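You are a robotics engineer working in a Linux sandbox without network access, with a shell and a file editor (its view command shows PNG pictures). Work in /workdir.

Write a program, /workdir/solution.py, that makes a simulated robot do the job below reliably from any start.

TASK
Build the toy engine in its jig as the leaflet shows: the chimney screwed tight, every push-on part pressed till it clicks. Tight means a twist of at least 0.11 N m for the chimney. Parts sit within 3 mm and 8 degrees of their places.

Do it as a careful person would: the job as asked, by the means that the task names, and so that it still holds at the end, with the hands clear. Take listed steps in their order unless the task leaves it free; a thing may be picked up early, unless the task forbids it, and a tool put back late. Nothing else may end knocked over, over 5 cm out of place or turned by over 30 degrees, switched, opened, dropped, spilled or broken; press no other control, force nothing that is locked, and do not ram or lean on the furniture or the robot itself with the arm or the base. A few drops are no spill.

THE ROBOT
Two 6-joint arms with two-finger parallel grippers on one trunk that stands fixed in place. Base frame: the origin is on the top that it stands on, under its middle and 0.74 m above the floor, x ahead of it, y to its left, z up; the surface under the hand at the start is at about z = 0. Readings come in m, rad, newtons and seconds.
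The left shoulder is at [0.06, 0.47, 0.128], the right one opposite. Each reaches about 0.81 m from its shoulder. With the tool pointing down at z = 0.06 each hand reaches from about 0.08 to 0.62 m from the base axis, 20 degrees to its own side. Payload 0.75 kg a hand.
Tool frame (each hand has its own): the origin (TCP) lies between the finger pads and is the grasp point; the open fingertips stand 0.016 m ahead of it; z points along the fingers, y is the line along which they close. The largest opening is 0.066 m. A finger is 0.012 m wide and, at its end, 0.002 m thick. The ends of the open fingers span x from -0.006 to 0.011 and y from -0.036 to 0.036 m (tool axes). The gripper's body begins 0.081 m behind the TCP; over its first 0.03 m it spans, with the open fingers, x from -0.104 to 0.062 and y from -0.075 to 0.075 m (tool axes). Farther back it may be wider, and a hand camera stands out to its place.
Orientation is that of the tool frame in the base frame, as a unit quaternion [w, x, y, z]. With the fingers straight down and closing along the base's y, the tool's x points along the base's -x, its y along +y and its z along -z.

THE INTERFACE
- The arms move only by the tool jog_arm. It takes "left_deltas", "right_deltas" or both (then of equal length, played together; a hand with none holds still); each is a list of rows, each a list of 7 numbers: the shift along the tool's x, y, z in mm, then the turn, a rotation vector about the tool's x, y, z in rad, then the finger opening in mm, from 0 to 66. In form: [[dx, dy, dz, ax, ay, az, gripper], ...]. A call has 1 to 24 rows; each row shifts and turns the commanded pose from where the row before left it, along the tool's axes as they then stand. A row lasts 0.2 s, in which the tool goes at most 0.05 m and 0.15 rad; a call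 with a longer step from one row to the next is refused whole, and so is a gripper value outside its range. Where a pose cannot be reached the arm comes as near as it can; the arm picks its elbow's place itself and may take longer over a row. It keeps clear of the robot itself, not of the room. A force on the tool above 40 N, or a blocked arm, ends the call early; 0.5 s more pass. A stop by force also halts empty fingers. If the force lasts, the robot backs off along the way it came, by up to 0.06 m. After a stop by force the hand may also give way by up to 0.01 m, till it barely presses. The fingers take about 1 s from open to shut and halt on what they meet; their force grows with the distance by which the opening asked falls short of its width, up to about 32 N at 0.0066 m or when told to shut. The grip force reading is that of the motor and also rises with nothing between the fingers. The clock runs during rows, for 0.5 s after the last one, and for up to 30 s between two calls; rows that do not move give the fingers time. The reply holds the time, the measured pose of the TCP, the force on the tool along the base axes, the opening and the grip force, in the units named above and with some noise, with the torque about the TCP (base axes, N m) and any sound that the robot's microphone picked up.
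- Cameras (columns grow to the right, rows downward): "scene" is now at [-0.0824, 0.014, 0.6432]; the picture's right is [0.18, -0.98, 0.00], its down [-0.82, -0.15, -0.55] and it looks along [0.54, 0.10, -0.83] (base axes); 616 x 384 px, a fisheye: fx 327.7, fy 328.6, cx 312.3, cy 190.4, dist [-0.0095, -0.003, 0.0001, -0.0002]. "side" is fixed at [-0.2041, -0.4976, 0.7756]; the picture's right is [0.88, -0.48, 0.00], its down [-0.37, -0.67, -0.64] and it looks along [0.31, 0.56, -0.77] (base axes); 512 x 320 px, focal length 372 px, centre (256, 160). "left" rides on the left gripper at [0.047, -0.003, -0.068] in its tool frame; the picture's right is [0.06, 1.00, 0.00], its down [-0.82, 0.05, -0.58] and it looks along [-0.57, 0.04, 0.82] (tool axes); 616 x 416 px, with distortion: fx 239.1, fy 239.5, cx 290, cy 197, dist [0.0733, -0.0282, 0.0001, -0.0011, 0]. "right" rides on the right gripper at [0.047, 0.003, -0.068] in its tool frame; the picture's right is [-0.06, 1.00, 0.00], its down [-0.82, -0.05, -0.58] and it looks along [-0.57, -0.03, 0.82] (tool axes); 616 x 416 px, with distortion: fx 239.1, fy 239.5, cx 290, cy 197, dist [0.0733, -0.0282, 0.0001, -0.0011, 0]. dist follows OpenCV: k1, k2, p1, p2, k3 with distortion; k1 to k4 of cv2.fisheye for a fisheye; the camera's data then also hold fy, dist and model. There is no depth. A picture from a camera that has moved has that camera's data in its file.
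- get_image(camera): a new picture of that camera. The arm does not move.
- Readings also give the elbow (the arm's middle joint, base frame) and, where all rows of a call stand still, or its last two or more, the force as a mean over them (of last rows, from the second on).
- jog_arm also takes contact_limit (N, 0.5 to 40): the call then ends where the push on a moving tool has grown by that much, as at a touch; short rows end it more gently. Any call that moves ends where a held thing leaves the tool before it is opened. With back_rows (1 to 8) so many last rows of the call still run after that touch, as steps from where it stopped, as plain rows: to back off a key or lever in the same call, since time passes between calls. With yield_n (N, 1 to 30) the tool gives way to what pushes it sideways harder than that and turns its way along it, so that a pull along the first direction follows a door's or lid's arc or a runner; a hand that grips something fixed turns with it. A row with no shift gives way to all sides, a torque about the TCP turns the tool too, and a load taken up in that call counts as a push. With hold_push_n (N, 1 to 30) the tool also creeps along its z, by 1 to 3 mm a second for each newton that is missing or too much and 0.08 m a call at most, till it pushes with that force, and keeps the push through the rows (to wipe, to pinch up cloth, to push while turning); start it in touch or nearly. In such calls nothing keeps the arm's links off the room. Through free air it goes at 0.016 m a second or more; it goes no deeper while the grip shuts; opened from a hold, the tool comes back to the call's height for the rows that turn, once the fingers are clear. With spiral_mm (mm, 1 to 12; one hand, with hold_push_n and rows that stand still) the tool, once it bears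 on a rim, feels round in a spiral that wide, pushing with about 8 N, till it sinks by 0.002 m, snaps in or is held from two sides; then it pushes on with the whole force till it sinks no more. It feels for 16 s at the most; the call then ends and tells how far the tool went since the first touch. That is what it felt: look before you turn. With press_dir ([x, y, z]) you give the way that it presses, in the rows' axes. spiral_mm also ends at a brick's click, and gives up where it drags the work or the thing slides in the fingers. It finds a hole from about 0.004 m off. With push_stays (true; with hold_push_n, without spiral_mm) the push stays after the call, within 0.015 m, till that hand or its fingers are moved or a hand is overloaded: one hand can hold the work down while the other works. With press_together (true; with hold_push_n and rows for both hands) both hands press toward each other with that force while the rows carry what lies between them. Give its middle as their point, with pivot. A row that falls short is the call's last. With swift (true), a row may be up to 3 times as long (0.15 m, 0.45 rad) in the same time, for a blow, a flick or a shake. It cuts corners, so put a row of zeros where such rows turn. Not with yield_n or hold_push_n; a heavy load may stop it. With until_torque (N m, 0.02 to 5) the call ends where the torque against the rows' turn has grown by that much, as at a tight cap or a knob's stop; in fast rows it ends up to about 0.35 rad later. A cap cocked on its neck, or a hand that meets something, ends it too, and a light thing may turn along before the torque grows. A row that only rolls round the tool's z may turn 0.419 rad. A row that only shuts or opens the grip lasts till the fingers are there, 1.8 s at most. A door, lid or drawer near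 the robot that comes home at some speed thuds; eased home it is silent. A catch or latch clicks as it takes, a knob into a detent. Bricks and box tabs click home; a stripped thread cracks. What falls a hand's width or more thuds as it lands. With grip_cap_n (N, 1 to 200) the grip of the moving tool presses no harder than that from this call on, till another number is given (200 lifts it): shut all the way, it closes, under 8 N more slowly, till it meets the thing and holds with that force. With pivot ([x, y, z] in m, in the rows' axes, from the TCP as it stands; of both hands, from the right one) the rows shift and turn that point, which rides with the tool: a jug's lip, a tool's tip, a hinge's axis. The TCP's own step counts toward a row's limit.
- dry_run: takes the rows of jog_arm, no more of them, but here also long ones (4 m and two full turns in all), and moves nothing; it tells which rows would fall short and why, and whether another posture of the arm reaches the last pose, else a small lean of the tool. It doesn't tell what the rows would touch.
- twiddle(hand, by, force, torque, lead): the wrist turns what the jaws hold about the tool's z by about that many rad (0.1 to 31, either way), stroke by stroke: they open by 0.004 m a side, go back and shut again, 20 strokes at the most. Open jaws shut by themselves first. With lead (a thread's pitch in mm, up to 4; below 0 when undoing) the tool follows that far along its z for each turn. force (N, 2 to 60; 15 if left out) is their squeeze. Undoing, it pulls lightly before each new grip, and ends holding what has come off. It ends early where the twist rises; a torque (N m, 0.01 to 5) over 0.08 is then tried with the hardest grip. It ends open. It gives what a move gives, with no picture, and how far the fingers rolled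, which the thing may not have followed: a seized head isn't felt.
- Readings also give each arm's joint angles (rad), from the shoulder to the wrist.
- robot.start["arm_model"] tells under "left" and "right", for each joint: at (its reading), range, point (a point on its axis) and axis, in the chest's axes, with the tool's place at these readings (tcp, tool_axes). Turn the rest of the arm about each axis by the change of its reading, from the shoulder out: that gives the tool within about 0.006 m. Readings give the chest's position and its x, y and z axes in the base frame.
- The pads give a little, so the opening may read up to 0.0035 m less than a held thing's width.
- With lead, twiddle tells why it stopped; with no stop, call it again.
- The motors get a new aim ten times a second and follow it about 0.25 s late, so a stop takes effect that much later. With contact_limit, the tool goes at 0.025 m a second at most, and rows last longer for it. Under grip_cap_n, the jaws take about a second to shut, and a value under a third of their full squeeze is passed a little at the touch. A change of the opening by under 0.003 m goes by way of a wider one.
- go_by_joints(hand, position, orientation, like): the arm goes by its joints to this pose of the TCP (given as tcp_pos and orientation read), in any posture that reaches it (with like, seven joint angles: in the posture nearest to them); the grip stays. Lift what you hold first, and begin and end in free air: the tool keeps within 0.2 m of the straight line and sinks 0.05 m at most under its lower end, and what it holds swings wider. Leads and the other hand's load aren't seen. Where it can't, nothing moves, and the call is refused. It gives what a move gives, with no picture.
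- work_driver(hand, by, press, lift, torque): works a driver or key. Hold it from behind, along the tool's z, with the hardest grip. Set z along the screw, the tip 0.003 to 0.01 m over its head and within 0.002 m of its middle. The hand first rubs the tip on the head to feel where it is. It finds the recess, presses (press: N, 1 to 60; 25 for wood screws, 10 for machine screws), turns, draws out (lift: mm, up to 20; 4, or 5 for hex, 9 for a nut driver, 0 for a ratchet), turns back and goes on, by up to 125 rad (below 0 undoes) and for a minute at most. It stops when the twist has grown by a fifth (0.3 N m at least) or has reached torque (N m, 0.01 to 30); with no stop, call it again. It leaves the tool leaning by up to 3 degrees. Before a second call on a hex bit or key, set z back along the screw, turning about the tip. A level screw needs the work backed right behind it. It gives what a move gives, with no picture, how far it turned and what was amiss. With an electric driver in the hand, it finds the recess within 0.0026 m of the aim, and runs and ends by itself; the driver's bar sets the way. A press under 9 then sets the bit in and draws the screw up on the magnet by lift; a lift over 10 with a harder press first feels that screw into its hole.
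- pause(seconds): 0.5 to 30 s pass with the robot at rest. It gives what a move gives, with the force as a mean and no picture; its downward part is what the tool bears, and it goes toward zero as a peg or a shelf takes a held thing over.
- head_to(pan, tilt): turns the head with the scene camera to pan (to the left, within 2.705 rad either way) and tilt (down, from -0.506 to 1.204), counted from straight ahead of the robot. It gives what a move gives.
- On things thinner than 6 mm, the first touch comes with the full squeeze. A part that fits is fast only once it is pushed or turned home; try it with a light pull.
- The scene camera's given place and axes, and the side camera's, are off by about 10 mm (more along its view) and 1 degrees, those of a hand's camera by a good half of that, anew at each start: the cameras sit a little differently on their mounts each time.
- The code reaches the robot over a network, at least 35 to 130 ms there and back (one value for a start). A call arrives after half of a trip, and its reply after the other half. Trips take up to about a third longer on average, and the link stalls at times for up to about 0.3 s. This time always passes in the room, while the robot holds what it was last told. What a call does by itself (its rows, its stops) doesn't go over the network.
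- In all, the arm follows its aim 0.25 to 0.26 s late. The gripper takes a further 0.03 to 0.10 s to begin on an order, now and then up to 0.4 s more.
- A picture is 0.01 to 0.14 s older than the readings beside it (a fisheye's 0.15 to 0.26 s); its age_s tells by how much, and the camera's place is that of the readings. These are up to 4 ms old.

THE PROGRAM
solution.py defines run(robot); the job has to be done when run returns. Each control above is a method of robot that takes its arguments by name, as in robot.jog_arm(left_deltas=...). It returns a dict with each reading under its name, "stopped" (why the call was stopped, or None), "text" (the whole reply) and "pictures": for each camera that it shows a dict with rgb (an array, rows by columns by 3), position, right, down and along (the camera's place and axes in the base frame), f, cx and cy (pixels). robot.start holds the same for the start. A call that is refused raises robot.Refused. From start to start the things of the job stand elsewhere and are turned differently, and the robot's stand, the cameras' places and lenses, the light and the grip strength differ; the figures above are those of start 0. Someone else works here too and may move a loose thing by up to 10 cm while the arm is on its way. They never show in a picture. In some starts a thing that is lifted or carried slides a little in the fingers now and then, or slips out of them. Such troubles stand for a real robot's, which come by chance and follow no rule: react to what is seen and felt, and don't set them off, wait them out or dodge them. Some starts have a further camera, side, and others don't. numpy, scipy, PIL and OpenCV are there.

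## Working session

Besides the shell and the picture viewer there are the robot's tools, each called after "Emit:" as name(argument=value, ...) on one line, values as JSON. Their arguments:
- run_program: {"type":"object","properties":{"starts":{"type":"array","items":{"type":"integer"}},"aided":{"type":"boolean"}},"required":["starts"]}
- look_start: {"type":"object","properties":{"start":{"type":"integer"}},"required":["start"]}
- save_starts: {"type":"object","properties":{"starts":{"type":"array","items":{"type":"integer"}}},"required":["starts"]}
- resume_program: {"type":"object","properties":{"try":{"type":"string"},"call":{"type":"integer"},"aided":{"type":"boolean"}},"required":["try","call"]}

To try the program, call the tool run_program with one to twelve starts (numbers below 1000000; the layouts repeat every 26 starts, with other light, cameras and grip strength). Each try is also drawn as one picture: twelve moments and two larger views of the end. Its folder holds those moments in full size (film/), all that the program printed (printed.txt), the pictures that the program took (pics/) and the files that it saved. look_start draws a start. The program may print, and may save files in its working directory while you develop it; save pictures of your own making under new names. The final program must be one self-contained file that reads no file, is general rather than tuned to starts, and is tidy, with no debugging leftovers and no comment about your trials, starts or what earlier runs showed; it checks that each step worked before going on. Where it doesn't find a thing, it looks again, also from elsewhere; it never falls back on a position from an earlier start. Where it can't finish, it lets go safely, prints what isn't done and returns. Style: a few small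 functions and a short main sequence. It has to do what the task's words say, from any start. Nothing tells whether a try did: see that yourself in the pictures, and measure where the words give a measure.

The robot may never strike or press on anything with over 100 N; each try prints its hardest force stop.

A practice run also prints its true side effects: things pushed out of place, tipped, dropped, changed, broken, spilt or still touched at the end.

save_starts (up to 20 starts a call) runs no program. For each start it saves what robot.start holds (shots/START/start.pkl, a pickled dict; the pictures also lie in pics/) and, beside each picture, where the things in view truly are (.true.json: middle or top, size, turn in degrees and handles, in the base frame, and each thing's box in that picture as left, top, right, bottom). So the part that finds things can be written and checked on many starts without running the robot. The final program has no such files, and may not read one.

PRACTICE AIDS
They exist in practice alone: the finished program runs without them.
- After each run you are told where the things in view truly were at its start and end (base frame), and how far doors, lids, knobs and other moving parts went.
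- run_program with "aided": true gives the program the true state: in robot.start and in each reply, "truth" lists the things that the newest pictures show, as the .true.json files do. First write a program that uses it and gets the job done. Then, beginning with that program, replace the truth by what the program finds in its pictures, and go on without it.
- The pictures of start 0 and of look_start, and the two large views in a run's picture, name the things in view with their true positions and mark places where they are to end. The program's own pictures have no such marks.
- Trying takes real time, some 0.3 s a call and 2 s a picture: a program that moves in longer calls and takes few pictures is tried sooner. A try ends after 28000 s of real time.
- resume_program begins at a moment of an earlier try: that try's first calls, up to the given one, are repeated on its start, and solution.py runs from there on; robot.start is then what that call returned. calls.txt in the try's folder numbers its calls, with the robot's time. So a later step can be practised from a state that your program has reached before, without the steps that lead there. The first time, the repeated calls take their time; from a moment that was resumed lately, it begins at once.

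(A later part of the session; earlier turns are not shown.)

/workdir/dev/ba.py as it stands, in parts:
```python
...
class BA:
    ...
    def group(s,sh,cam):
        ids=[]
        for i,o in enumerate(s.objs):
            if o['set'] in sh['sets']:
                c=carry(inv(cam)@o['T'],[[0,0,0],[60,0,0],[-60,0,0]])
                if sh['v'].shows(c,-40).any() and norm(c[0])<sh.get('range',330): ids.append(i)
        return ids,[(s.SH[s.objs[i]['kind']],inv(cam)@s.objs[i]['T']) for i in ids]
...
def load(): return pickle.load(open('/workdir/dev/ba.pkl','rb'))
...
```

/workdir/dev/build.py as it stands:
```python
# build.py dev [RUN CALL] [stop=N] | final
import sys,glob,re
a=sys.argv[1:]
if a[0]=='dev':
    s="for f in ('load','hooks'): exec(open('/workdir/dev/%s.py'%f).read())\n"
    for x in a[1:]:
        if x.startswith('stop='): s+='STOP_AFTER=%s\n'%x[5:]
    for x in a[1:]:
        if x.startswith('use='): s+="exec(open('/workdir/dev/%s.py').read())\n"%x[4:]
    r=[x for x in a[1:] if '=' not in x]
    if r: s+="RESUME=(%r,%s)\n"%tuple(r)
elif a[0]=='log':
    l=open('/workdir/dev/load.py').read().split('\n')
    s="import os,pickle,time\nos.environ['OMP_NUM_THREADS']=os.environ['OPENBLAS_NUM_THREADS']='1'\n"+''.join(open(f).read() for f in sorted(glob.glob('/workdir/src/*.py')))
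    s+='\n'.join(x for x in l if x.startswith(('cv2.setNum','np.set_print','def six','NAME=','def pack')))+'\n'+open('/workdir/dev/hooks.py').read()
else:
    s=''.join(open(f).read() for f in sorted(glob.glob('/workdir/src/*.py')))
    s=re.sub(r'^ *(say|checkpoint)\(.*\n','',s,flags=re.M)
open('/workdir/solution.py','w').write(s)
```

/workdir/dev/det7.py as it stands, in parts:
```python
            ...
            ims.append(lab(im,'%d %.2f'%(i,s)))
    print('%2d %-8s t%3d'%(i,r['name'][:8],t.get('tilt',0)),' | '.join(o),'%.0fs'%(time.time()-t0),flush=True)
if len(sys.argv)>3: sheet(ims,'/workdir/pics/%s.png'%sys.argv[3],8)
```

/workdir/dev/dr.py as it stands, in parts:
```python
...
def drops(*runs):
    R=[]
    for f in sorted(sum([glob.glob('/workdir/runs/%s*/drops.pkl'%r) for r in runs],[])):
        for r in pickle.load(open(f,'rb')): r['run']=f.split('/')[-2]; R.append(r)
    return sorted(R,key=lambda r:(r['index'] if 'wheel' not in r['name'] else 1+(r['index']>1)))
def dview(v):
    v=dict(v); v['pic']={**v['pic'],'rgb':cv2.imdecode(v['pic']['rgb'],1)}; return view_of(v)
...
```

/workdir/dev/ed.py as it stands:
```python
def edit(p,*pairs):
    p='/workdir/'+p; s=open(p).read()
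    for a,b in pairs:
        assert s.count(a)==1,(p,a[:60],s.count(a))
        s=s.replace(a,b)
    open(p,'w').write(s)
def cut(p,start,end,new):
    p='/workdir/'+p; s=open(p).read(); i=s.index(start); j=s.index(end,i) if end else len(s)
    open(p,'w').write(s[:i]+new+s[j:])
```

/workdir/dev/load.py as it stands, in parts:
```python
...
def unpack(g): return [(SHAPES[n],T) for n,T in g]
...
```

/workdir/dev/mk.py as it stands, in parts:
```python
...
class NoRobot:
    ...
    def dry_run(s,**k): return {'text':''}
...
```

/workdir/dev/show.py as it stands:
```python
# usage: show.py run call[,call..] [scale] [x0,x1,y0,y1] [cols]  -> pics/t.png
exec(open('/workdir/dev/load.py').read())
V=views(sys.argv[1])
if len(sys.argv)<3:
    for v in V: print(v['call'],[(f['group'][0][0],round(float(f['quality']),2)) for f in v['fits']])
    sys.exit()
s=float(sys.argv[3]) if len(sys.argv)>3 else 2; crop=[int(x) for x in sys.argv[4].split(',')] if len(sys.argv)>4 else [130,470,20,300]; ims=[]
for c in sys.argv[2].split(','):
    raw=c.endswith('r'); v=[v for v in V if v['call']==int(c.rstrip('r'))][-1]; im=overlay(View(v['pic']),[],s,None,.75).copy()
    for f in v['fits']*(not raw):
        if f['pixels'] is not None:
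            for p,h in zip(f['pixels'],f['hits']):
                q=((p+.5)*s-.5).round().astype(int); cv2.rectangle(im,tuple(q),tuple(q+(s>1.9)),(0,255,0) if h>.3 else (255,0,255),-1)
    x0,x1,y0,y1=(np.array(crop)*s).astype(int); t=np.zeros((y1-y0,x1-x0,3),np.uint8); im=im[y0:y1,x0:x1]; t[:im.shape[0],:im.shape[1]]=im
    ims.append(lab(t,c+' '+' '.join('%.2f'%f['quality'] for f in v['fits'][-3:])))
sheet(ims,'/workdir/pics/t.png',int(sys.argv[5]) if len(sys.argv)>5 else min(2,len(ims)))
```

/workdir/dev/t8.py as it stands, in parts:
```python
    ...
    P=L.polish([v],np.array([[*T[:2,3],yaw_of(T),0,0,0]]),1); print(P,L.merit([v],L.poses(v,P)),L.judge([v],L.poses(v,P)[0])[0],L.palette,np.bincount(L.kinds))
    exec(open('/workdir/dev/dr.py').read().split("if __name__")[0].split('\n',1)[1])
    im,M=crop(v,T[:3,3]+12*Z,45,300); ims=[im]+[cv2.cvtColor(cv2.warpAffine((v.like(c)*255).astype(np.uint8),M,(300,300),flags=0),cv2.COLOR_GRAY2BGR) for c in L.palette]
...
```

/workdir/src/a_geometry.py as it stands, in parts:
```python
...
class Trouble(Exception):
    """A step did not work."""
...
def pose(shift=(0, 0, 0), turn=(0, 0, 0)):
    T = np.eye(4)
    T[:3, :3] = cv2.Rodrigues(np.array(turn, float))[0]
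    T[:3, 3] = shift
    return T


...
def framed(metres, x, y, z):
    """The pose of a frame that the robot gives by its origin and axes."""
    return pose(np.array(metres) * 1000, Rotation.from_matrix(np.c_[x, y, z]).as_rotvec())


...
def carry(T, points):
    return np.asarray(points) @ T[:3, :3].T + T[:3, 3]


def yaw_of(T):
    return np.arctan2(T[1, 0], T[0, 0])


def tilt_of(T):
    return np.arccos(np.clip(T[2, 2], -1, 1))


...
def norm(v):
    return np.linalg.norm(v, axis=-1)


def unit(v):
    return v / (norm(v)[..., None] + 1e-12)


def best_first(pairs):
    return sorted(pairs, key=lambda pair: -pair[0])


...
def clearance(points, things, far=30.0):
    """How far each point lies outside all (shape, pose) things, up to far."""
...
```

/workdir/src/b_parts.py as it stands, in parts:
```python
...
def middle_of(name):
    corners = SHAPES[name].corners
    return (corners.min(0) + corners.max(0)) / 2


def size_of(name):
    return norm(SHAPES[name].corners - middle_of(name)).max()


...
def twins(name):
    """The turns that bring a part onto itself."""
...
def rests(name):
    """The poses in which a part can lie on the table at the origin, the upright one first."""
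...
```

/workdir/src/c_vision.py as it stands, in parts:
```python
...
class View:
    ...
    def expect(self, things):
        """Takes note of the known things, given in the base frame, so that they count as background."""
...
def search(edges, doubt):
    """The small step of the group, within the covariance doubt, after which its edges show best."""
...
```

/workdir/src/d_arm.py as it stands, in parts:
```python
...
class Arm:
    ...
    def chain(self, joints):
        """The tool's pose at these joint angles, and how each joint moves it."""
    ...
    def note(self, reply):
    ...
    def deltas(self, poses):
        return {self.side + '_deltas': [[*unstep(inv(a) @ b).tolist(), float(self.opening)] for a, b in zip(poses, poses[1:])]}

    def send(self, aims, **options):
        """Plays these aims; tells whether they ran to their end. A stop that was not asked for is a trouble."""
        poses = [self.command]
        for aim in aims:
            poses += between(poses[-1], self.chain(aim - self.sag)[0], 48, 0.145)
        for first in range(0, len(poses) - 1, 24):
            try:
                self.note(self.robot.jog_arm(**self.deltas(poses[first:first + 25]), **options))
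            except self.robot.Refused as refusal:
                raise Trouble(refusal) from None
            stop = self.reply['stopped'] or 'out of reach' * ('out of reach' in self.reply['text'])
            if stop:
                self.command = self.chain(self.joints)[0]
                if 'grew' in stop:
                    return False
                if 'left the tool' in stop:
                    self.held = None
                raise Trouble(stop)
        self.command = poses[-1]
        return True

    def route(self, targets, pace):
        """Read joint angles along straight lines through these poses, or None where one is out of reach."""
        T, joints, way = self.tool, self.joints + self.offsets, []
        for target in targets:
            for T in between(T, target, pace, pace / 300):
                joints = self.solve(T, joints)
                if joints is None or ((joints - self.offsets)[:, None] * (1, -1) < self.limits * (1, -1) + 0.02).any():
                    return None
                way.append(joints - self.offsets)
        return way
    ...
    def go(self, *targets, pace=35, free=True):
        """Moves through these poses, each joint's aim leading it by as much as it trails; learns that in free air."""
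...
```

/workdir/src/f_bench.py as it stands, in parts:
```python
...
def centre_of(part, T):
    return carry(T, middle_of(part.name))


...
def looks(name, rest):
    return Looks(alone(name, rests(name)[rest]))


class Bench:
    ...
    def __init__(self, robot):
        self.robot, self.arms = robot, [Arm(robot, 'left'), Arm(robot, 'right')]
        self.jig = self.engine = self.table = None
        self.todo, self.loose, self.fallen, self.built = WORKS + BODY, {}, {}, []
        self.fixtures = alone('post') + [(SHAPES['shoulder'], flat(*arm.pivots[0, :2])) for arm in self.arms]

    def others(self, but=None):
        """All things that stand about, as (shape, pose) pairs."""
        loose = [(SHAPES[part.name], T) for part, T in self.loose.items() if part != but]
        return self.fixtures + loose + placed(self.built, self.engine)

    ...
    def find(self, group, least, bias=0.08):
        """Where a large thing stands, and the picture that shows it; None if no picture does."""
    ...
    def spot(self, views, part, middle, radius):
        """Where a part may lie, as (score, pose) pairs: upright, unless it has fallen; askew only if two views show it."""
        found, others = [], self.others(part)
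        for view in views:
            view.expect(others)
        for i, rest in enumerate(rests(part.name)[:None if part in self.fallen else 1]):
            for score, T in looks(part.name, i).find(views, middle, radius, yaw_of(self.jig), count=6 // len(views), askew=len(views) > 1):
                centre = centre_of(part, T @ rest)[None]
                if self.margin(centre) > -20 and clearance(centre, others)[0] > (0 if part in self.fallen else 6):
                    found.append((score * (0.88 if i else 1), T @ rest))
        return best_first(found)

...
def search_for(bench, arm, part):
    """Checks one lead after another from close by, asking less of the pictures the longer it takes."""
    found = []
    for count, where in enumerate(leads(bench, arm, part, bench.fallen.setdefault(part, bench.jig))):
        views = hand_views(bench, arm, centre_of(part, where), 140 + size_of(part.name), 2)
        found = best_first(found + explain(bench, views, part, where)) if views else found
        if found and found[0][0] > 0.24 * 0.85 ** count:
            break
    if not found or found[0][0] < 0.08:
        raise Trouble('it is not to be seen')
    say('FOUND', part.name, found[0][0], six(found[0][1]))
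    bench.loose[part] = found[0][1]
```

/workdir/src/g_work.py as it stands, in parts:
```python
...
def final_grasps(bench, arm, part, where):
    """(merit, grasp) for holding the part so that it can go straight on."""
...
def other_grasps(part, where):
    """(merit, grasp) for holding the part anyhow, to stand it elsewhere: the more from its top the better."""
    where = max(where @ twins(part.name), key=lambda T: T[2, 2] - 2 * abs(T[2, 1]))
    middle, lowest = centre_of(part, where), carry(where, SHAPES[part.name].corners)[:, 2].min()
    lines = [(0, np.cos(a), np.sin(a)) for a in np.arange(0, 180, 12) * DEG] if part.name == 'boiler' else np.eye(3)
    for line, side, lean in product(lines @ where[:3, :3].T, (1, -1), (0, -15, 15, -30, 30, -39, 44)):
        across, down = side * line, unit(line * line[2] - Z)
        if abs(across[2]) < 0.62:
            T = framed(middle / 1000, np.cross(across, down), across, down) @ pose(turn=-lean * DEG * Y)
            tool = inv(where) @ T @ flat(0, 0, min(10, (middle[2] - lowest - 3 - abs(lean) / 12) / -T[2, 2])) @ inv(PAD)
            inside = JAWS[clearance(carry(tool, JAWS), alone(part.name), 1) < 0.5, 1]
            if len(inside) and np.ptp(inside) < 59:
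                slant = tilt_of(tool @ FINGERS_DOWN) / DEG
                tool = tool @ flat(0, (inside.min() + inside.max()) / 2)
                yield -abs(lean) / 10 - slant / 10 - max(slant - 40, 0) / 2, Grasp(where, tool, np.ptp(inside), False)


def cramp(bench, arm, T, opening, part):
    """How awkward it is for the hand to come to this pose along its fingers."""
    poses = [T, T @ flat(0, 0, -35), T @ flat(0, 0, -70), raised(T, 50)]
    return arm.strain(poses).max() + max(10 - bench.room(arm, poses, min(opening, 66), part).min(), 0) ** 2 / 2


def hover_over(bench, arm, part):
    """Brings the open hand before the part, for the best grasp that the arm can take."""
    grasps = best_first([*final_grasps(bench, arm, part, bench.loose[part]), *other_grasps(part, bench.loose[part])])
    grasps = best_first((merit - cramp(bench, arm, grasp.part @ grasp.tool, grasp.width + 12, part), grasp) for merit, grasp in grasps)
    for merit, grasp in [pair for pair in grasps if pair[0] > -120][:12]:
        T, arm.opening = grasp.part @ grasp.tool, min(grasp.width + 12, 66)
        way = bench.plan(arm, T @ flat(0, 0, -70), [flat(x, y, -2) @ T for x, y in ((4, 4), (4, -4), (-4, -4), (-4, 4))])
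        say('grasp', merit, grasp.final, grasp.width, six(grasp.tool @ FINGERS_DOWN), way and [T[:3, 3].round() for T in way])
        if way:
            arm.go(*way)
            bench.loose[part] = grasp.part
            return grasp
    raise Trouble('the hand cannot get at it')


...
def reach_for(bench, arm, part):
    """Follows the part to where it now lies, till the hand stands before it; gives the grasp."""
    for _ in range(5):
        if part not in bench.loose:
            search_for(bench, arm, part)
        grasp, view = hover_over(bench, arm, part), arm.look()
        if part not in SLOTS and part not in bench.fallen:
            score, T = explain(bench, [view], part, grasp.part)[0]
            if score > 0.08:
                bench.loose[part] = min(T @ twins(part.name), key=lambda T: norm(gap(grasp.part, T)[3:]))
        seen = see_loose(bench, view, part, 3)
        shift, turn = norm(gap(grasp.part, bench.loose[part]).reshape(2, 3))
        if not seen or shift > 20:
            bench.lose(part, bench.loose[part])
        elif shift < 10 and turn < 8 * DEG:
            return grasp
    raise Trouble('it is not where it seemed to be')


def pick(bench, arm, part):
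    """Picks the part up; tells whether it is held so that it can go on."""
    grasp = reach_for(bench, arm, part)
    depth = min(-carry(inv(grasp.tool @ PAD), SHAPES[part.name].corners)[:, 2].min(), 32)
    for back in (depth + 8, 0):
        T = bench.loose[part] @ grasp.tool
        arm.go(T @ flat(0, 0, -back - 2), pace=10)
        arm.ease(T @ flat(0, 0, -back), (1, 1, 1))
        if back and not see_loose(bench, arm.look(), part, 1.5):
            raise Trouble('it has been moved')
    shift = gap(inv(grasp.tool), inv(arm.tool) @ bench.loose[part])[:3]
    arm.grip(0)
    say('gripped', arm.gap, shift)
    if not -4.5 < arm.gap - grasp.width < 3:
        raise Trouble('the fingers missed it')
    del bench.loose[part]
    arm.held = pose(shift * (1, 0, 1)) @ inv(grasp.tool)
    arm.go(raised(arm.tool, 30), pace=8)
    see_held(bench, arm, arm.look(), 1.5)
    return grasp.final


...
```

```bash
cd /workdir && awk -F'[][]' '$2>=213 && $2<=226' runs/042_start6/log.txt | grep -v dry_run | cut -c1-330 | head -30;  awk -F'[][]' '$2>=564 && $2<=594' runs/042_start10/log.txt | grep -v dry_run | cut -c1-330 | head -30; python dev/show.py 042_start6 96r,218r,220r 1.5 60,560,0,400 2 2>&1 | tail -2; python dev/show.py 042_start6 | awk '$1>=86 && $1<=226' | cut -c1-150
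```

```text
[213] explain 0.28 [( 0.23 ,  [-0., -0., 0., -0., 0., 0.]  , ( 0.19 ,  [-0., 17., 7., 48., 0., -0.]  , ( 0.17 ,  [-0., -1., 0., -2., 0., 0.]  ]
[213] FOUND boiler 0.24 [ 119.85 -247.46 10.74 45.84 68.64 96.24]
[213] TRUTH boiler calls 15 err [0.91 1.51 0.41] z [-0.006, 0.044] tilt 72 est 71
[214] grasp -3.6 False 40.0 [ -2.26 5.15 28.04 0.54 55.59 171.08] [ [ 183., -274., 106.] ,  [ 182., -249., 94.] ,  [ 181., -224., 82.] ,  [ 181., -224., 82.] ]
[217] see boiler 0.72 451 [-1.57 1.07 -0.31 1.22 -0.08 -0.17]
[220] see boiler 0.73 461 [-0.09 -0.25 0.18 -0. 0.01 0.02]
[224]  >> jog_arm ['stopped in row 4 (right hand : the force on the tool passed its limit at 40 N (the readings are from after the stop ; the commanded pose is now the measured one']
[224] TROUBLE boiler stopped in row 4 (right hand : the force on the tool passed its limit at 40 N (the readings are from after the stop ; the commanded pose is now the measured one
[564] explain 0.03 [( 0.33 ,  [ -2., 0., 0., -0., -0., -104.]  , ( 0.27 ,  [ -2., 0., 24., -142., -111., -0.]  , ( 0.22 ,  [ -5., -11., 11., -80., -62., -80.]  ]
[564] FOUND bunker 0.33 [ 159.02 -127.12 0. -0. -0. -104.16]
[564] TRUTH bunker calls 6 err [-5.02 -0.88 0.15] z [0.0, 0.024] tilt 0 est 0
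[564] grasp 22.12 True 46 [ 1.08 0. 22.93 18.82 0. 179.01] None
[564] grasp 20.12 True 46 [ 3.31 0. 23.16 31.26 0. 177.27] None
[565] grasp 16.56 True 46 [ 3.31 0. 23.16 31.26 0. 177.27] [ [ 204., -146., 77.] ,  [ 178., -150., 83.] ,  [ 152., -154., 89.] ,  [ 152., -154., 89.] ]
[567] see bunker 0.73 287 [-0.06 0.21 0.22 -0.22 -5.9 -0.02]
[569] see bunker 0.73 287 [-0.35 -0.4 -0.32 0.4 0.18 -0.23]
[572]  >> jog_arm ['stopped in row 3 (right hand : the force on the tool passed its limit at 43 N (the readings are from after the stop ; the commanded pose is now the measured one']
[572] TROUBLE bunker stopped in row 3 (right hand : the force on the tool passed its limit at 43 N (the readings are from after the stop ; the commanded pose is now the measured one
[583] explain 0.35 [( 0.36 ,  [ 0., 0., 0., -0., 6., 0.]  , ( 0.28 ,  [ 3., 0., 24., 0., -174., 0.]  , ( 0.24 ,  [ 13., -0., 10., -0., -84., 0.]  ]
[583] FOUND bunker 0.36 [ 158.99 -127.18 0. -0. -0. -104.13]
[583] TRUTH bunker calls 6 err [-4.99 -0.82 0.15] z [0.0, 0.024] tilt 0 est 0
[583] grasp 22.12 True 46 [ 1.08 0. 22.93 18.82 0. 179.01] None
[583] grasp 20.12 True 46 [ 3.31 0. 23.16 31.26 0. 177.27] None
[584] grasp 16.85 True 46 [ 3.31 0. 23.16 31.26 0. 177.27] [ [ 200., -144., 77.] ,  [ 176., -149., 83.] ,  [ 152., -154., 89.] ,  [ 152., -154., 89.] ]
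[586] see bunker 0.72 287 [-0.34 0.13 0.08 -0.18 -5.91 -0.05]
[589] see bunker 0.73 287 [-0.01 -0.68 -0.33 -0.11 0.09 0.2 ]
[592] gripped 44.8 [-0.97 -0.48 -0.57]
[594] held [ 0.63 ] [0.37 0.24 0.54 0.07 1.15 0.09]
[594] RECOVERED bunker troubles 1 calls 60 ( [-4.59, -1.48, 0.05] , 0, -105.0  5 -104
                           ~~~~~~~~~~~~~~~~~~~~~~~~~~~~~~~~~~~~~~~~~~~~~~~^^^^
IndexError: list index out of range
93 [('dome', 0.55), ('dome', 0.55), ('dome', 0.55), ('dome', 0.55), ('dome', 0.13), ('dome', 0.13), ('dome', 0.12), ('dome', 0.13), ('dome', 0.04), ('
96 [('dome', 0.41), ('dome', 0.42), ('dome', 0.41), ('dome', 0.42), ('dome', 0.06), ('dome', 0.06), ('dome', 0.05), ('dome', 0.06), ('dome', 0.01), ('
99 [('dome', 0.63)]
101 [('dome', 0.49)]
106 [('dome', 0.37), ('dome', 0.35)]
109 [('dome', 0.38), ('dome', 0.36)]
120 [('roof', 0.91), ('roof', 0.91), ('roof', 0.18), ('roof', 0.42), ('roof', 0.18), ('roof', 0.42), ('roof', 0.21), ('roof', 0.21), ('roof', 0.43), (
123 [('roof', 0.93)]
128 [('roof', 0.85)]
142 [('roof', 0.48), ('roof', 0.68), ('roof', 0.48), ('roof', 0.69), ('roof', 0.85), ('roof', 0.04), ('roof', 0.66), ('roof', 0.26), ('roof', 0.51), (
145 [('roof', 0.36), ('roof', 0.54), ('roof', 0.36), ('roof', 0.54), ('roof', 0.91), ('roof', 0.11), ('roof', 0.12), ('roof', 0.49), ('roof', 0.56), (
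148 [('roof', 0.83)]
152 [('roof', 0.89)]
157 [('roof', 0.89)]
164 [('roof', 0.79)]
168 [('roof', 0.88)]
179 [('boiler', 0.62), ('boiler', 0.16), ('boiler', 0.14), ('boiler', 0.04), ('boiler', 0.06), ('boiler', 0.09), ('boiler', 0.24), ('boiler', 0.1), ('
182 [('boiler', 0.64)]
187 [('boiler', 0.57), ('boiler', 0.57)]
201 [('boiler', 0.06), ('boiler', 0.04), ('boiler', 0.0), ('boiler', 0.0), ('boiler', 0.01), ('boiler', 0.08), ('boiler', 0.0), ('boiler', 0.06), ('bo
204 [('boiler', 0.05), ('boiler', 0.07), ('boiler', 0.0), ('boiler', 0.0), ('boiler', 0.01), ('boiler', 0.0), ('boiler', 0.02), ('boiler', 0.0), ('boi
207 [('boiler', 0.67), ('boiler', 0.0), ('boiler', 0.0), ('boiler', 0.04), ('boiler', 0.02), ('boiler', 0.04), ('boiler', 0.01), ('boiler', 0.12), ('b
210 [('boiler', 0.55), ('boiler', 0.5), ('boiler', 0.06), ('boiler', 0.17), ('boiler', 0.03), ('boiler', 0.05), ('boiler', 0.04), ('boiler', 0.1), ('b
213 [('boiler', 0.54), ('boiler', 0.54), ('boiler', 0.11), ('boiler', 0.03), ('boiler', 0.1), ('boiler', 0.06), ('boiler', 0.05), ('boiler', 0.06), ('
217 [('boiler', 0.72)]
220 [('boiler', 0.73)]
```

```bash
cd /workdir && python dev/show.py 042_start6 217r,220r 1.2 0,616,0,416 2 && cp pics/t.png pics/t1.png && python dev/show.py 042_start10 567r,569r 1.2 0,616,0,416 2 && python -c "
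import cv2,numpy as np
a=cv2.imread('/workdir/pics/t1.png');b=cv2.imread('/workdir/pics/t.png');cv2.imwrite('/workdir/pics/t.png',np.vstack([a,b]))"; sed -n 220,226p runs/042_start6/calls.txt;  sed -n 568,573p runs/042_start10/calls.txt; ls runs/042_start6/film runs/042_start10/film
```

```text
220 409.6 s get_image
221 411.6 s jog_arm
222 413.0 s jog_arm
223 414.4 s jog_arm
224 415.7 s jog_arm
225 417.4 s jog_arm
226 418.8 s jog_arm
568 1015.2 s jog_arm
569 1015.2 s get_image
570 1017.0 s jog_arm
571 1018.7 s jog_arm
572 1019.7 s jog_arm
573 1020.9 s jog_arm
runs/042_start10/film:
00_0s.png
01_31s.png
02_73s.png
03_97s.png
04_180s.png
05_286s.png
06_410s.png
07_569s.png
08_781s.png
09_914s.png
10_1070s.png
11_1232s.png

runs/042_start6/film:
00_0s.png
01_69s.png
02_157s.png
03_254s.png
04_540s.png
05_831s.png
06_1119s.png
07_1261s.png
08_1478s.png
09_1601s.png
10_1624s.png
11_1857s.png
```

View /workdir/pics/t.png

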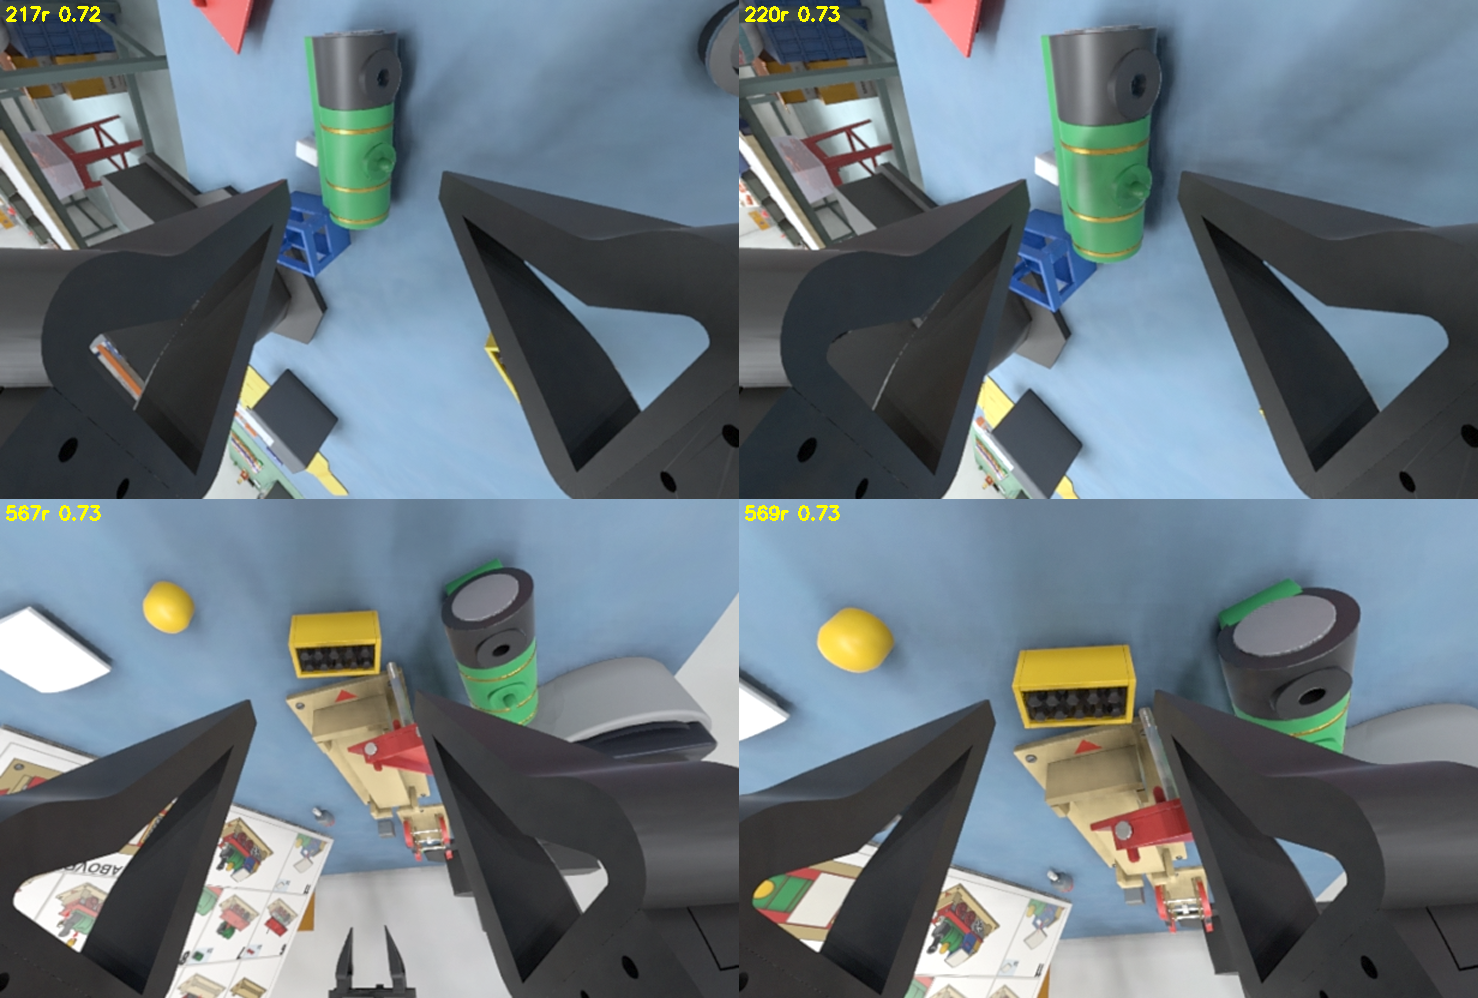

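```bash
cd /workdir && cp -r src dev/src_old5 && cat > solution.py <<'E'
import numpy as np, itertools, re
from scipy.spatial.transform import Rotation
def run(robot):
    s=robot.start; w,*v=s['left_orientation']; R=Rotation.from_quat([*v,w]).as_matrix()
    print(s['left_tcp_pos'],R.round(2).tolist(),s['left_finger_gap'])
    f=open('log.txt','w')
    for d in itertools.product((-1,0,1),repeat=3):
        if not any(d): continue
        o=[]
        for mm in (3,12,45):
            t=robot.dry_run(left_deltas=[[*(R.T@np.array(d)/np.linalg.norm(d)*mm).tolist(),0,0,0,0]])['text']
            m=re.search(r'short by (\S+) m',t); o.append(m.group(1) if m else 'ok')
        print(d,o,file=f,flush=True)
    for mm in (3,12,45):
        print(mm,robot.dry_run(left_deltas=[[0,0,-mm,0,0,0,0]])['text'][:200],file=f,flush=True)
    r=robot.jog_arm(left_deltas=[[*(R.T@np.array([45,0,10])).tolist(),0,0,0,0]]); print(r['text'][:300],r['left_tcp_pos'],file=f,flush=True)
E
```

```text
(no output)
```

Emit:
resume_program(try="042_start11", call=154)

```text
start 11: the program ran to its end; ended at 202 s after 82 calls; force stops 0; side effects: none; picture: runs/043_start11/film.png
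truly, at the start (base frame, m): engine chassis middle [0.006, 0.245, 0.012], turned -95.0 degrees; geared wheelset middle [0.14, 0.26, 0.026], turned -90.0 degrees; plain wheelset middle [0.14, 0.312, 0.026], turned -90.0 degrees; plain wheelset middle [0.14, 0.208, 0.026], turned -90.0 degrees; engine motor middle [0.341, 0.102, 0.008], turned -71.0 degrees; ballast weight middle [0.307, 0.258, 0.011], turned -81.0 degrees; green boiler middle [0.142, -0.161, 0.025], turned -90.0 degrees; green cell middle [0.376, 0.307, 0.007], turned -113.0 degrees; red footplate middle [0.055, -0.235, 0.035], turned -96.0 degrees; chimney middle [0.313, -0.077, 0.015], turned -88.0 degrees; yellow dome middle [0.241, -0.071, 0.009], turned -69.0 degrees; headlamp middle [0.204, -0.271, 0.009], turned -68.0 degrees; blue cab middle [0.2, -0.348, 0.022], turned -98.0 degrees; cab roof middle [0.307, -0.152, 0.007], turned -55.0 degrees; coal bunker middle [0.284, -0.236, 0.012], turned -65.0 degrees; engine leaflet middle [0.502, 0.036, 0.133], turned -98.0 degrees
truly, at the end (base frame, m): engine chassis middle [0.006, 0.245, 0.012], turned -95.0 degrees; geared wheelset middle [0.14, 0.26, 0.026], turned -90.0 degrees; plain wheelset middle [0.14, 0.312, 0.026], turned -90.0 degrees; plain wheelset middle [0.132, 0.084, 0.029], turned -50.0 degrees; engine motor middle [0.341, 0.102, 0.008], turned -71.0 degrees; ballast weight middle [0.307, 0.258, 0.011], turned -81.0 degrees; green boiler middle [0.142, -0.161, 0.025], turned -90.0 degrees; green cell middle [0.376, 0.307, 0.007], turned -113.0 degrees; red footplate middle [0.055, -0.235, 0.035], turned -96.0 degrees; chimney middle [0.313, -0.077, 0.015], turned -88.0 degrees; yellow dome middle [0.241, -0.071, 0.009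], turned -69.0 degrees; headlamp middle [0.204, -0.271, 0.009], turned -68.0 degrees; blue cab middle [0.2, -0.348, 0.022], turned -98.0 degrees; cab roof middle [0.307, -0.152, 0.007], turned -55.0 degrees; coal bunker middle [0.284, -0.236, 0.012], turned -65.0 degrees; small parts carton middle [0.555, -0.51, 0.065], turned -93.0 degrees
[0.0733, 0.0116, 0.0351] [[0.65, 0.54, -0.54], [0.36, -0.84, -0.4], [-0.67, 0.07, -0.74]] 0.0
```

```bash
cd /workdir && cat runs/043_start11/log.txt
```

```text
(-1, -1, -1) ['ok', '0.01', '0.043']
(-1, -1, 0) ['ok', '0.012', '0.045']
(-1, -1, 1) ['ok', '0.012', '0.045']
(-1, 0, -1) ['ok', '0.01', '0.043']
(-1, 0, 0) ['ok', '0.012', '0.045']
(-1, 0, 1) ['ok', '0.012', '0.045']
(-1, 1, -1) ['ok', '0.009', '0.042']
(-1, 1, 0) ['ok', '0.012', '0.045']
(-1, 1, 1) ['ok', '0.012', '0.045']
(0, -1, -1) ['ok', 'ok', 'ok']
(0, -1, 0) ['ok', 'ok', 'ok']
(0, -1, 1) ['ok', '0.012', '0.045']
(0, 0, -1) ['ok', 'ok', 'ok']
(0, 0, 1) ['ok', '0.012', '0.045']
(0, 1, -1) ['ok', 'ok', 'ok']
(0, 1, 0) ['ok', 'ok', 'ok']
(0, 1, 1) ['ok', 'ok', 'ok']
(1, -1, -1) ['ok', 'ok', 'ok']
(1, -1, 0) ['ok', 'ok', 'ok']
(1, -1, 1) ['ok', 'ok', 'ok']
(1, 0, -1) ['ok', 'ok', 'ok']
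(1, 0, 0) ['ok', 'ok', 'ok']
(1, 0, 1) ['ok', 'ok', 'ok']
(1, 1, -1) ['ok', 'ok', 'ok']
(1, 1, 0) ['ok', 'ok', 'ok']
(1, 1, 1) ['ok', 'ok', 'ok']
3 every row is in reach
12 every row is in reach
45 every row is in reach
clock: 201.8
left_tcp_pos: [0.1111, 0.0168, 0.0397]
left_orientation: [0.121, 0.897, 0.254, -0.341]
left_wrist_force: [-2.0, 5.1, 1.0]
left_torque: [-0.1, 0.03, 0.12]
left_finger_gap: 0.0
left_gripper_force: 17.9
left_joint angles: [1.166, 0.419, 0.0, 1.84, 0.939, 0.953, -2.023]
left_elbow: [0.1284, [0.1111, 0.0168, 0.0397]
```

```bash
cd /workdir && cat dev/dr.py && cat > dev/det8.py <<'E'
exec(open('/workdir/dev/dr.py').read())
import multiprocessing as mp
R=[r for f in sorted(glob.glob('/workdir/runs/%s_*/drops.pkl'%sys.argv[1])) for r in pickle.load(open(f,'rb'))]
R=[r for r in R if r['truth'] and norm(np.array(r['truth']['centre'])[:2]*1000-r['where'][:2,3])<130 and r['name'] in sys.argv[2].split(',')]
def one(i):
    r=R[i]; t=r['truth']; c=np.array(t['centre'])*1000; V=[dview(v) for v in r['views']]
    for v in V: v.expect(unpack(r['others']))
    o=[]
    for j,rest in enumerate(rests(r['name'])):
        F=[(s,T@rest) for s,T in looks(r['name'],j).find(V,c,30,yaw_of(r['jig']),count=1,askew=True)]
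        if F:
            s,T=F[0]; tilts=np.arccos(np.clip((T@twins(r['name']))[:,2,2],-1,1))/DEG; te=abs(tilts-t.get('tilt',0)).min()
            o.append('%s%.2f'%('*' if te<25 else ' ',s))
    return '%2d %-8s t%3d '%(i,r['name'][:8],t.get('tilt',0))+' '.join(o)
with mp.Pool(2) as p:
    for l in p.imap(one,range(len(R))): print(l,flush=True)
E
timeout 560 python dev/det8.py 042 dome,roof,chimney,bunker,cab,headlamp,motor,boiler,footplate,chassis
```

```text
exec(open('/workdir/dev/load.py').read())
def drops(*runs):
    R=[]
    for f in sorted(sum([glob.glob('/workdir/runs/%s*/drops.pkl'%r) for r in runs],[])):
        for r in pickle.load(open(f,'rb')): r['run']=f.split('/')[-2]; R.append(r)
    return sorted(R,key=lambda r:(r['index'] if 'wheel' not in r['name'] else 1+(r['index']>1)))
def dview(v):
    v=dict(v); v['pic']={**v['pic'],'rgb':cv2.imdecode(v['pic']['rgb'],1)}; return view_of(v)
def crop(view,p,mm,px=200):
    c=carry(inv(view.pose),p); u=view.project(c); s=px/2/(mm*view.focal[0]/c[2])
    M=np.array([[s,0,px/2-s*u[0]],[0,s,px/2-s*u[1]]])
    im=(255*(view.rgb.clip(0,255)/255)**.8).astype(np.uint8)[:,:,::-1]
    return cv2.warpAffine(im,M,(px,px),flags=cv2.INTER_CUBIC),M
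if __name__=='__main__' and sys.argv[0].endswith('dr.py'):
    ims=[]
    for i,r in enumerate(drops('035')):
        t=r['truth']; v=dview(r['views'][-1])
        ims.append(lab(crop(v,np.array(t['centre'])*1000,max(t['size'])*550+14,170)[0],'%d t%d'%(i,t.get('tilt',0))))
    sheet(ims,'/workdir/pics/t.png',11)
 0 footplat t161  0.08 *0.09 *0.07 *0.15
 1 footplat t161  0.16  0.03  0.06 *0.25
 2 footplat t161  0.23  0.04 *0.16 *0.27
 3 footplat t161  0.24  0.02  0.04 *0.25
 4 footplat t161  0.26  0.09 *0.09 *0.29
 5 headlamp t 90  0.11 *0.34 *0.37 *0.27 *0.28  0.10
 6 headlamp t180  0.18  0.10  0.30  0.18  0.21 *0.57
 7 headlamp t 90  0.36 *0.09 *0.28 *0.59 *0.38  0.24
 8 chimney  t  0 *0.59  0.20  0.35
 9 roof     t178  0.51 *0.67
10 roof     t  0 *0.82  0.53
11 dome     t 90  0.21 *0.26  0.17
12 bunker   t  0 *0.33  0.25  0.06  0.30
13 bunker   t  0 *0.37  0.27  0.06  0.32
14 cab      t 90  0.08 *0.15 *0.08  0.04
15 cab      t 90  0.06 *0.33 *0.16  0.06
16 bunker   t  0 *0.25  0.21  0.03  0.22
17 bunker   t 90  0.06 *0.42 *0.16  0.12
18 bunker   t 90  0.11 *0.57 *0.18  0.18
19 bunker   t  0 *0.50  0.31  0.12  0.41
20 dome     t  0 *0.00  0.00  0.00
21 dome     t  0 *0.00  0.00  0.02
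22 dome     t  0 *0.00  0.00  0.01
23 dome     t  0 *0.00  0.00  0.00
24 dome     t  0  0.11  0.12  0.08
25 footplat t  0 *0.61  0.13  0.10  0.15
26 headlamp t  0 *0.41  0.08  0.16  0.20  0.19  0.33
27 roof     t169  0.26 *0.33
28 boiler   t  0 *0.27  0.01  0.02  0.18  0.21  0.18  0.19
29 dome     t 90  0.35 *0.45  0.19
30 roof     t  8 *0.30  0.23
31 boiler   t 72  0.01 *0.01  0.00 *0.01  0.04 *0.00
32 boiler   t 72  0.14 *0.01 *0.01  0.21 *0.27  0.02 *0.12
33 boiler   t 72  0.14 *0.02 *0.04  0.21 *0.26  0.02 *0.12
34 boiler   t 72  0.14 *0.02 *0.03  0.21 *0.26  0.02 *0.12
35 boiler   t 72  0.14 *0.02 *0.03  0.21 *0.27  0.02 *0.12
36 chimney  t 84  0.09 *0.38  0.14
37 chimney  t 82  0.06 *0.42  0.08
38 footplat t148  0.25 *0.12 *0.16 *0.13
39 footplat t148  0.21 *0.30 *0.26 *0.14
40 footplat t148  0.20 *0.18 *0.18 *0.19
41 footplat t148  0.24 *0.23 *0.26  0.16
42 footplat t148  0.23 *0.17 *0.23 *0.28
43 bunker   t  0 *0.44  0.32  0.13  0.40
44 headlamp t 90  0.17 *0.06 *0.13 *0.23 *0.07  0.09
45 headlamp t 90  0.09 *0.04 *0.08 *0.15 *0.12  0.12
46 headlamp t 90  0.13 *0.04 *0.09 *0.14 *0.11  0.12
47 headlamp t 90  0.12 *0.03 *0.06 *0.15 *0.12  0.09
48 headlamp t 90  0.07 *0.03 *0.10 *0.17 *0.13  0.12
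49 headlamp t 90  0.24 *0.14 *0.25 *0.26 *0.32  0.20
50 headlamp t  0 *0.53  0.14  0.27  0.29  0.24  0.39
51 chassis  t  0 *0.37  0.09  0.05  0.25
52 motor    t  0 *0.34  0.30  0.04  0.24  0.23
53 motor    t  0 *0.32  0.28  0.04  0.22  0.20
54 chassis  t 17 *0.12  0.04  0.01  0.09
55 chassis  t 17 *0.26  0.04  0.05  0.12
```

```bash
cd /workdir && python - <<'E'
exec(open('dev/ed.py').read())
edit('src/d_arm.py',
("""                if 'left the tool' in stop:
                    self.held = None
                raise Trouble(stop)
        self.command = poses[-1]
        return True
""","""                if 'left the tool' in stop:
                    self.held = None
                if "robot's body" in self.reply['text']:
                    self.back_off()
                raise Trouble(stop)
        self.command = poses[-1]
        return True

    def back_off(self):
        \"\"\"Moves away from the post or its own foot, whichever is nearer.\"\"\"
        away = min(((self.command[:3, 3] - foot) * (1, 1, 0) for foot in (0, self.pivots[0])), key=norm)
        poses = [self.command, pose(22 * unit(away) + 15 * Z) @ self.command]
        self.note(self.robot.jog_arm(**self.deltas(poses)))
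        self.command = self.chain(self.joints)[0] if 'out of reach' in self.reply['text'] else poses[1]
"""),
("""        for _ in range(5):
            if (abs(gap(self.tool, target)) > np.r_[within, [0.6 * DEG] * 3]).any():
                self.go(target, pace=4)
""","""        for attempt in range(5):
            miss = abs(gap(self.tool, target))
            if attempt > 1 and miss[:3].max() > 5:
                raise Trouble('something is in the way')
            if (miss > np.r_[within, [0.6 * DEG] * 3]).any():
                self.go(target, pace=4)
"""))
edit('src/f_bench.py',
("found.append((score * (0.88 if i else 1), T @ rest))","found.append((score, T @ rest))"),
("self.todo, self.loose, self.fallen, self.built = WORKS + BODY, {}, {}, []","self.todo, self.loose, self.fallen, self.built, self.tried = WORKS + BODY, {}, {}, [], []"),
("""    bench.loose[part] = found[0][1]
""","""    bench.loose[part] = where = found[0][1]
    if tilt_of(where) < DEG and clearance(carry(where, SHAPES[part.name].points), bench.others(part)).min() > 4:
        del bench.fallen[part]
"""))
edit('src/g_work.py',
("""    middle, lowest = centre_of(part, where), carry(where, SHAPES[part.name].corners)[:, 2].min()
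""","""    points = carry(where, SHAPES[part.name].points)
    middle, lowest = points.mean(0), points[:, 2].min()
"""),
("""    for line, side, lean in product(lines @ where[:3, :3].T, (1, -1), (0, -15, 15, -30, 30, -39, 44)):
        across, down = side * line, unit(line * line[2] - Z)
        if abs(across[2]) < 0.62:
            T = framed(middle / 1000, np.cross(across, down), across, down) @ pose(turn=-lean * DEG * Y)
""","""    for line, side, lean, aside in product(lines @ where[:3, :3].T, (1, -1), (0, -15, 15, -30, 30, -39, 44), (0, -0.35, 0.35)):
        across, down = side * line, unit(line * line[2] - Z)
        if abs(across[2]) < 0.62:
            T = framed(middle / 1000, np.cross(across, down), across, down) @ pose(aside * size_of(part.name) * X, -lean * DEG * Y)
"""),
("yield -abs(lean) / 10 - slant / 10 - max(slant - 40, 0) / 2, Grasp","yield -abs(lean) / 10 - slant / 10 - max(slant - 40, 0) / 2 - 30 * abs(aside), Grasp"),
("""    grasps = best_first([*final_grasps(bench, arm, part, bench.loose[part]), *other_grasps(part, bench.loose[part])])
    grasps = best_first((merit - cramp(bench, arm, grasp.part @ grasp.tool, grasp.width + 12, part), grasp) for merit, grasp in grasps)
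""","""    def drawbacks(T, width):
        failures = sum(np.exp(-norm(gap(T, before) / (6, 6, 6, 0.5, 0.5, 0.5)) ** 2) for before in bench.tried)
        return cramp(bench, arm, T, width + 12, part) + 25 * failures

    grasps = [*final_grasps(bench, arm, part, bench.loose[part]), *other_grasps(part, bench.loose[part])]
    grasps = best_first((merit - drawbacks(grasp.part @ grasp.tool, grasp.width), grasp) for merit, grasp in grasps)
"""),
("""    grasp = reach_for(bench, arm, part)
""","""    grasp = reach_for(bench, arm, part)
    bench.tried.append(bench.loose[part] @ grasp.tool)
"""),
("""    del bench.loose[part]
    arm.held =""","""    del bench.loose[part], bench.tried[-1]
    arm.held ="""))
E
python - <<'E'
exec(open('/workdir/dev/load.py').read())
for p in WORKS+BODY:
    t=time.time(); n=[len(list(other_grasps(p,r))) for r in rests(p.name)]
    print(p.name,SHAPES[p.name].points.mean(0),middle_of(p.name),n,round((time.time()-t)/len(n),2))
E
```

```text
chassis [-1.52  0.    8.08] [-6.5  0.  11.5] [42, 42, 42, 42] 0.27
geared wheelset [-0. -0.  0.] [0. 0. 0.] [84, 60] 0.12
wheelset [-0. -0.  0.] [0. 0. 0.] [84, 60] 0.11
wheelset [-0. -0.  0.] [0. 0. 0.] [84, 60] 0.1
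motor [-2.49  0.    7.93] [0.5  0.   7.55] [84, 84, 84, 84, 84] 0.06
weight [-0.  0. 11.] [ 0.  0. 11.] [84] 0.05
cell [0.1 0.  7. ] [-0.6  0.   7. ] [84] 0.06
footplate [ 7.31  0.   19.69] [ 0.    0.   34.25] [42, 49, 49, 42] 0.23
boiler [ 1.94 -0.   24.37] [ 0.    0.   24.35] [294, 630, 630, 294, 294, 294, 294] 0.81
chimney [-0.    0.   15.11] [ 0.    0.   14.45] [84, 84, 84] 0.08
dome [ 0.    0.   10.62] [0.   0.   8.99] [84, 84, 84] 0.06
headlamp [ 0.86 -0.    8.05] [0.4  0.   8.99] [84, 84, 84, 84, 84, 84] 0.06
bunker [-0.    0.   13.27] [ 0.    0.   11.85] [84, 84, 84, 84] 0.08
cab [-0.    0.   25.71] [ 0.   0.  21.9] [84, 58, 70, 84] 0.16
roof [0.   0.   8.46] [0.   0.   7.15] [84, 84] 0.06
```

```bash
cd /workdir && python - <<'E'
exec(open('dev/ed.py').read())
edit('src/g_work.py',
("""    points = carry(where, SHAPES[part.name].points)
    middle, lowest = points.mean(0), points[:, 2].min()
""","""    points = SHAPES[part.name].points
    middle, lowest = carry(where, np.minimum(middle_of(part.name), points.mean(0))), carry(where, points)[:, 2].min()
"""))
E
python dev/build.py log && python -c "import ast;ast.parse(open('solution.py').read())"
```

```text
(no output)
```

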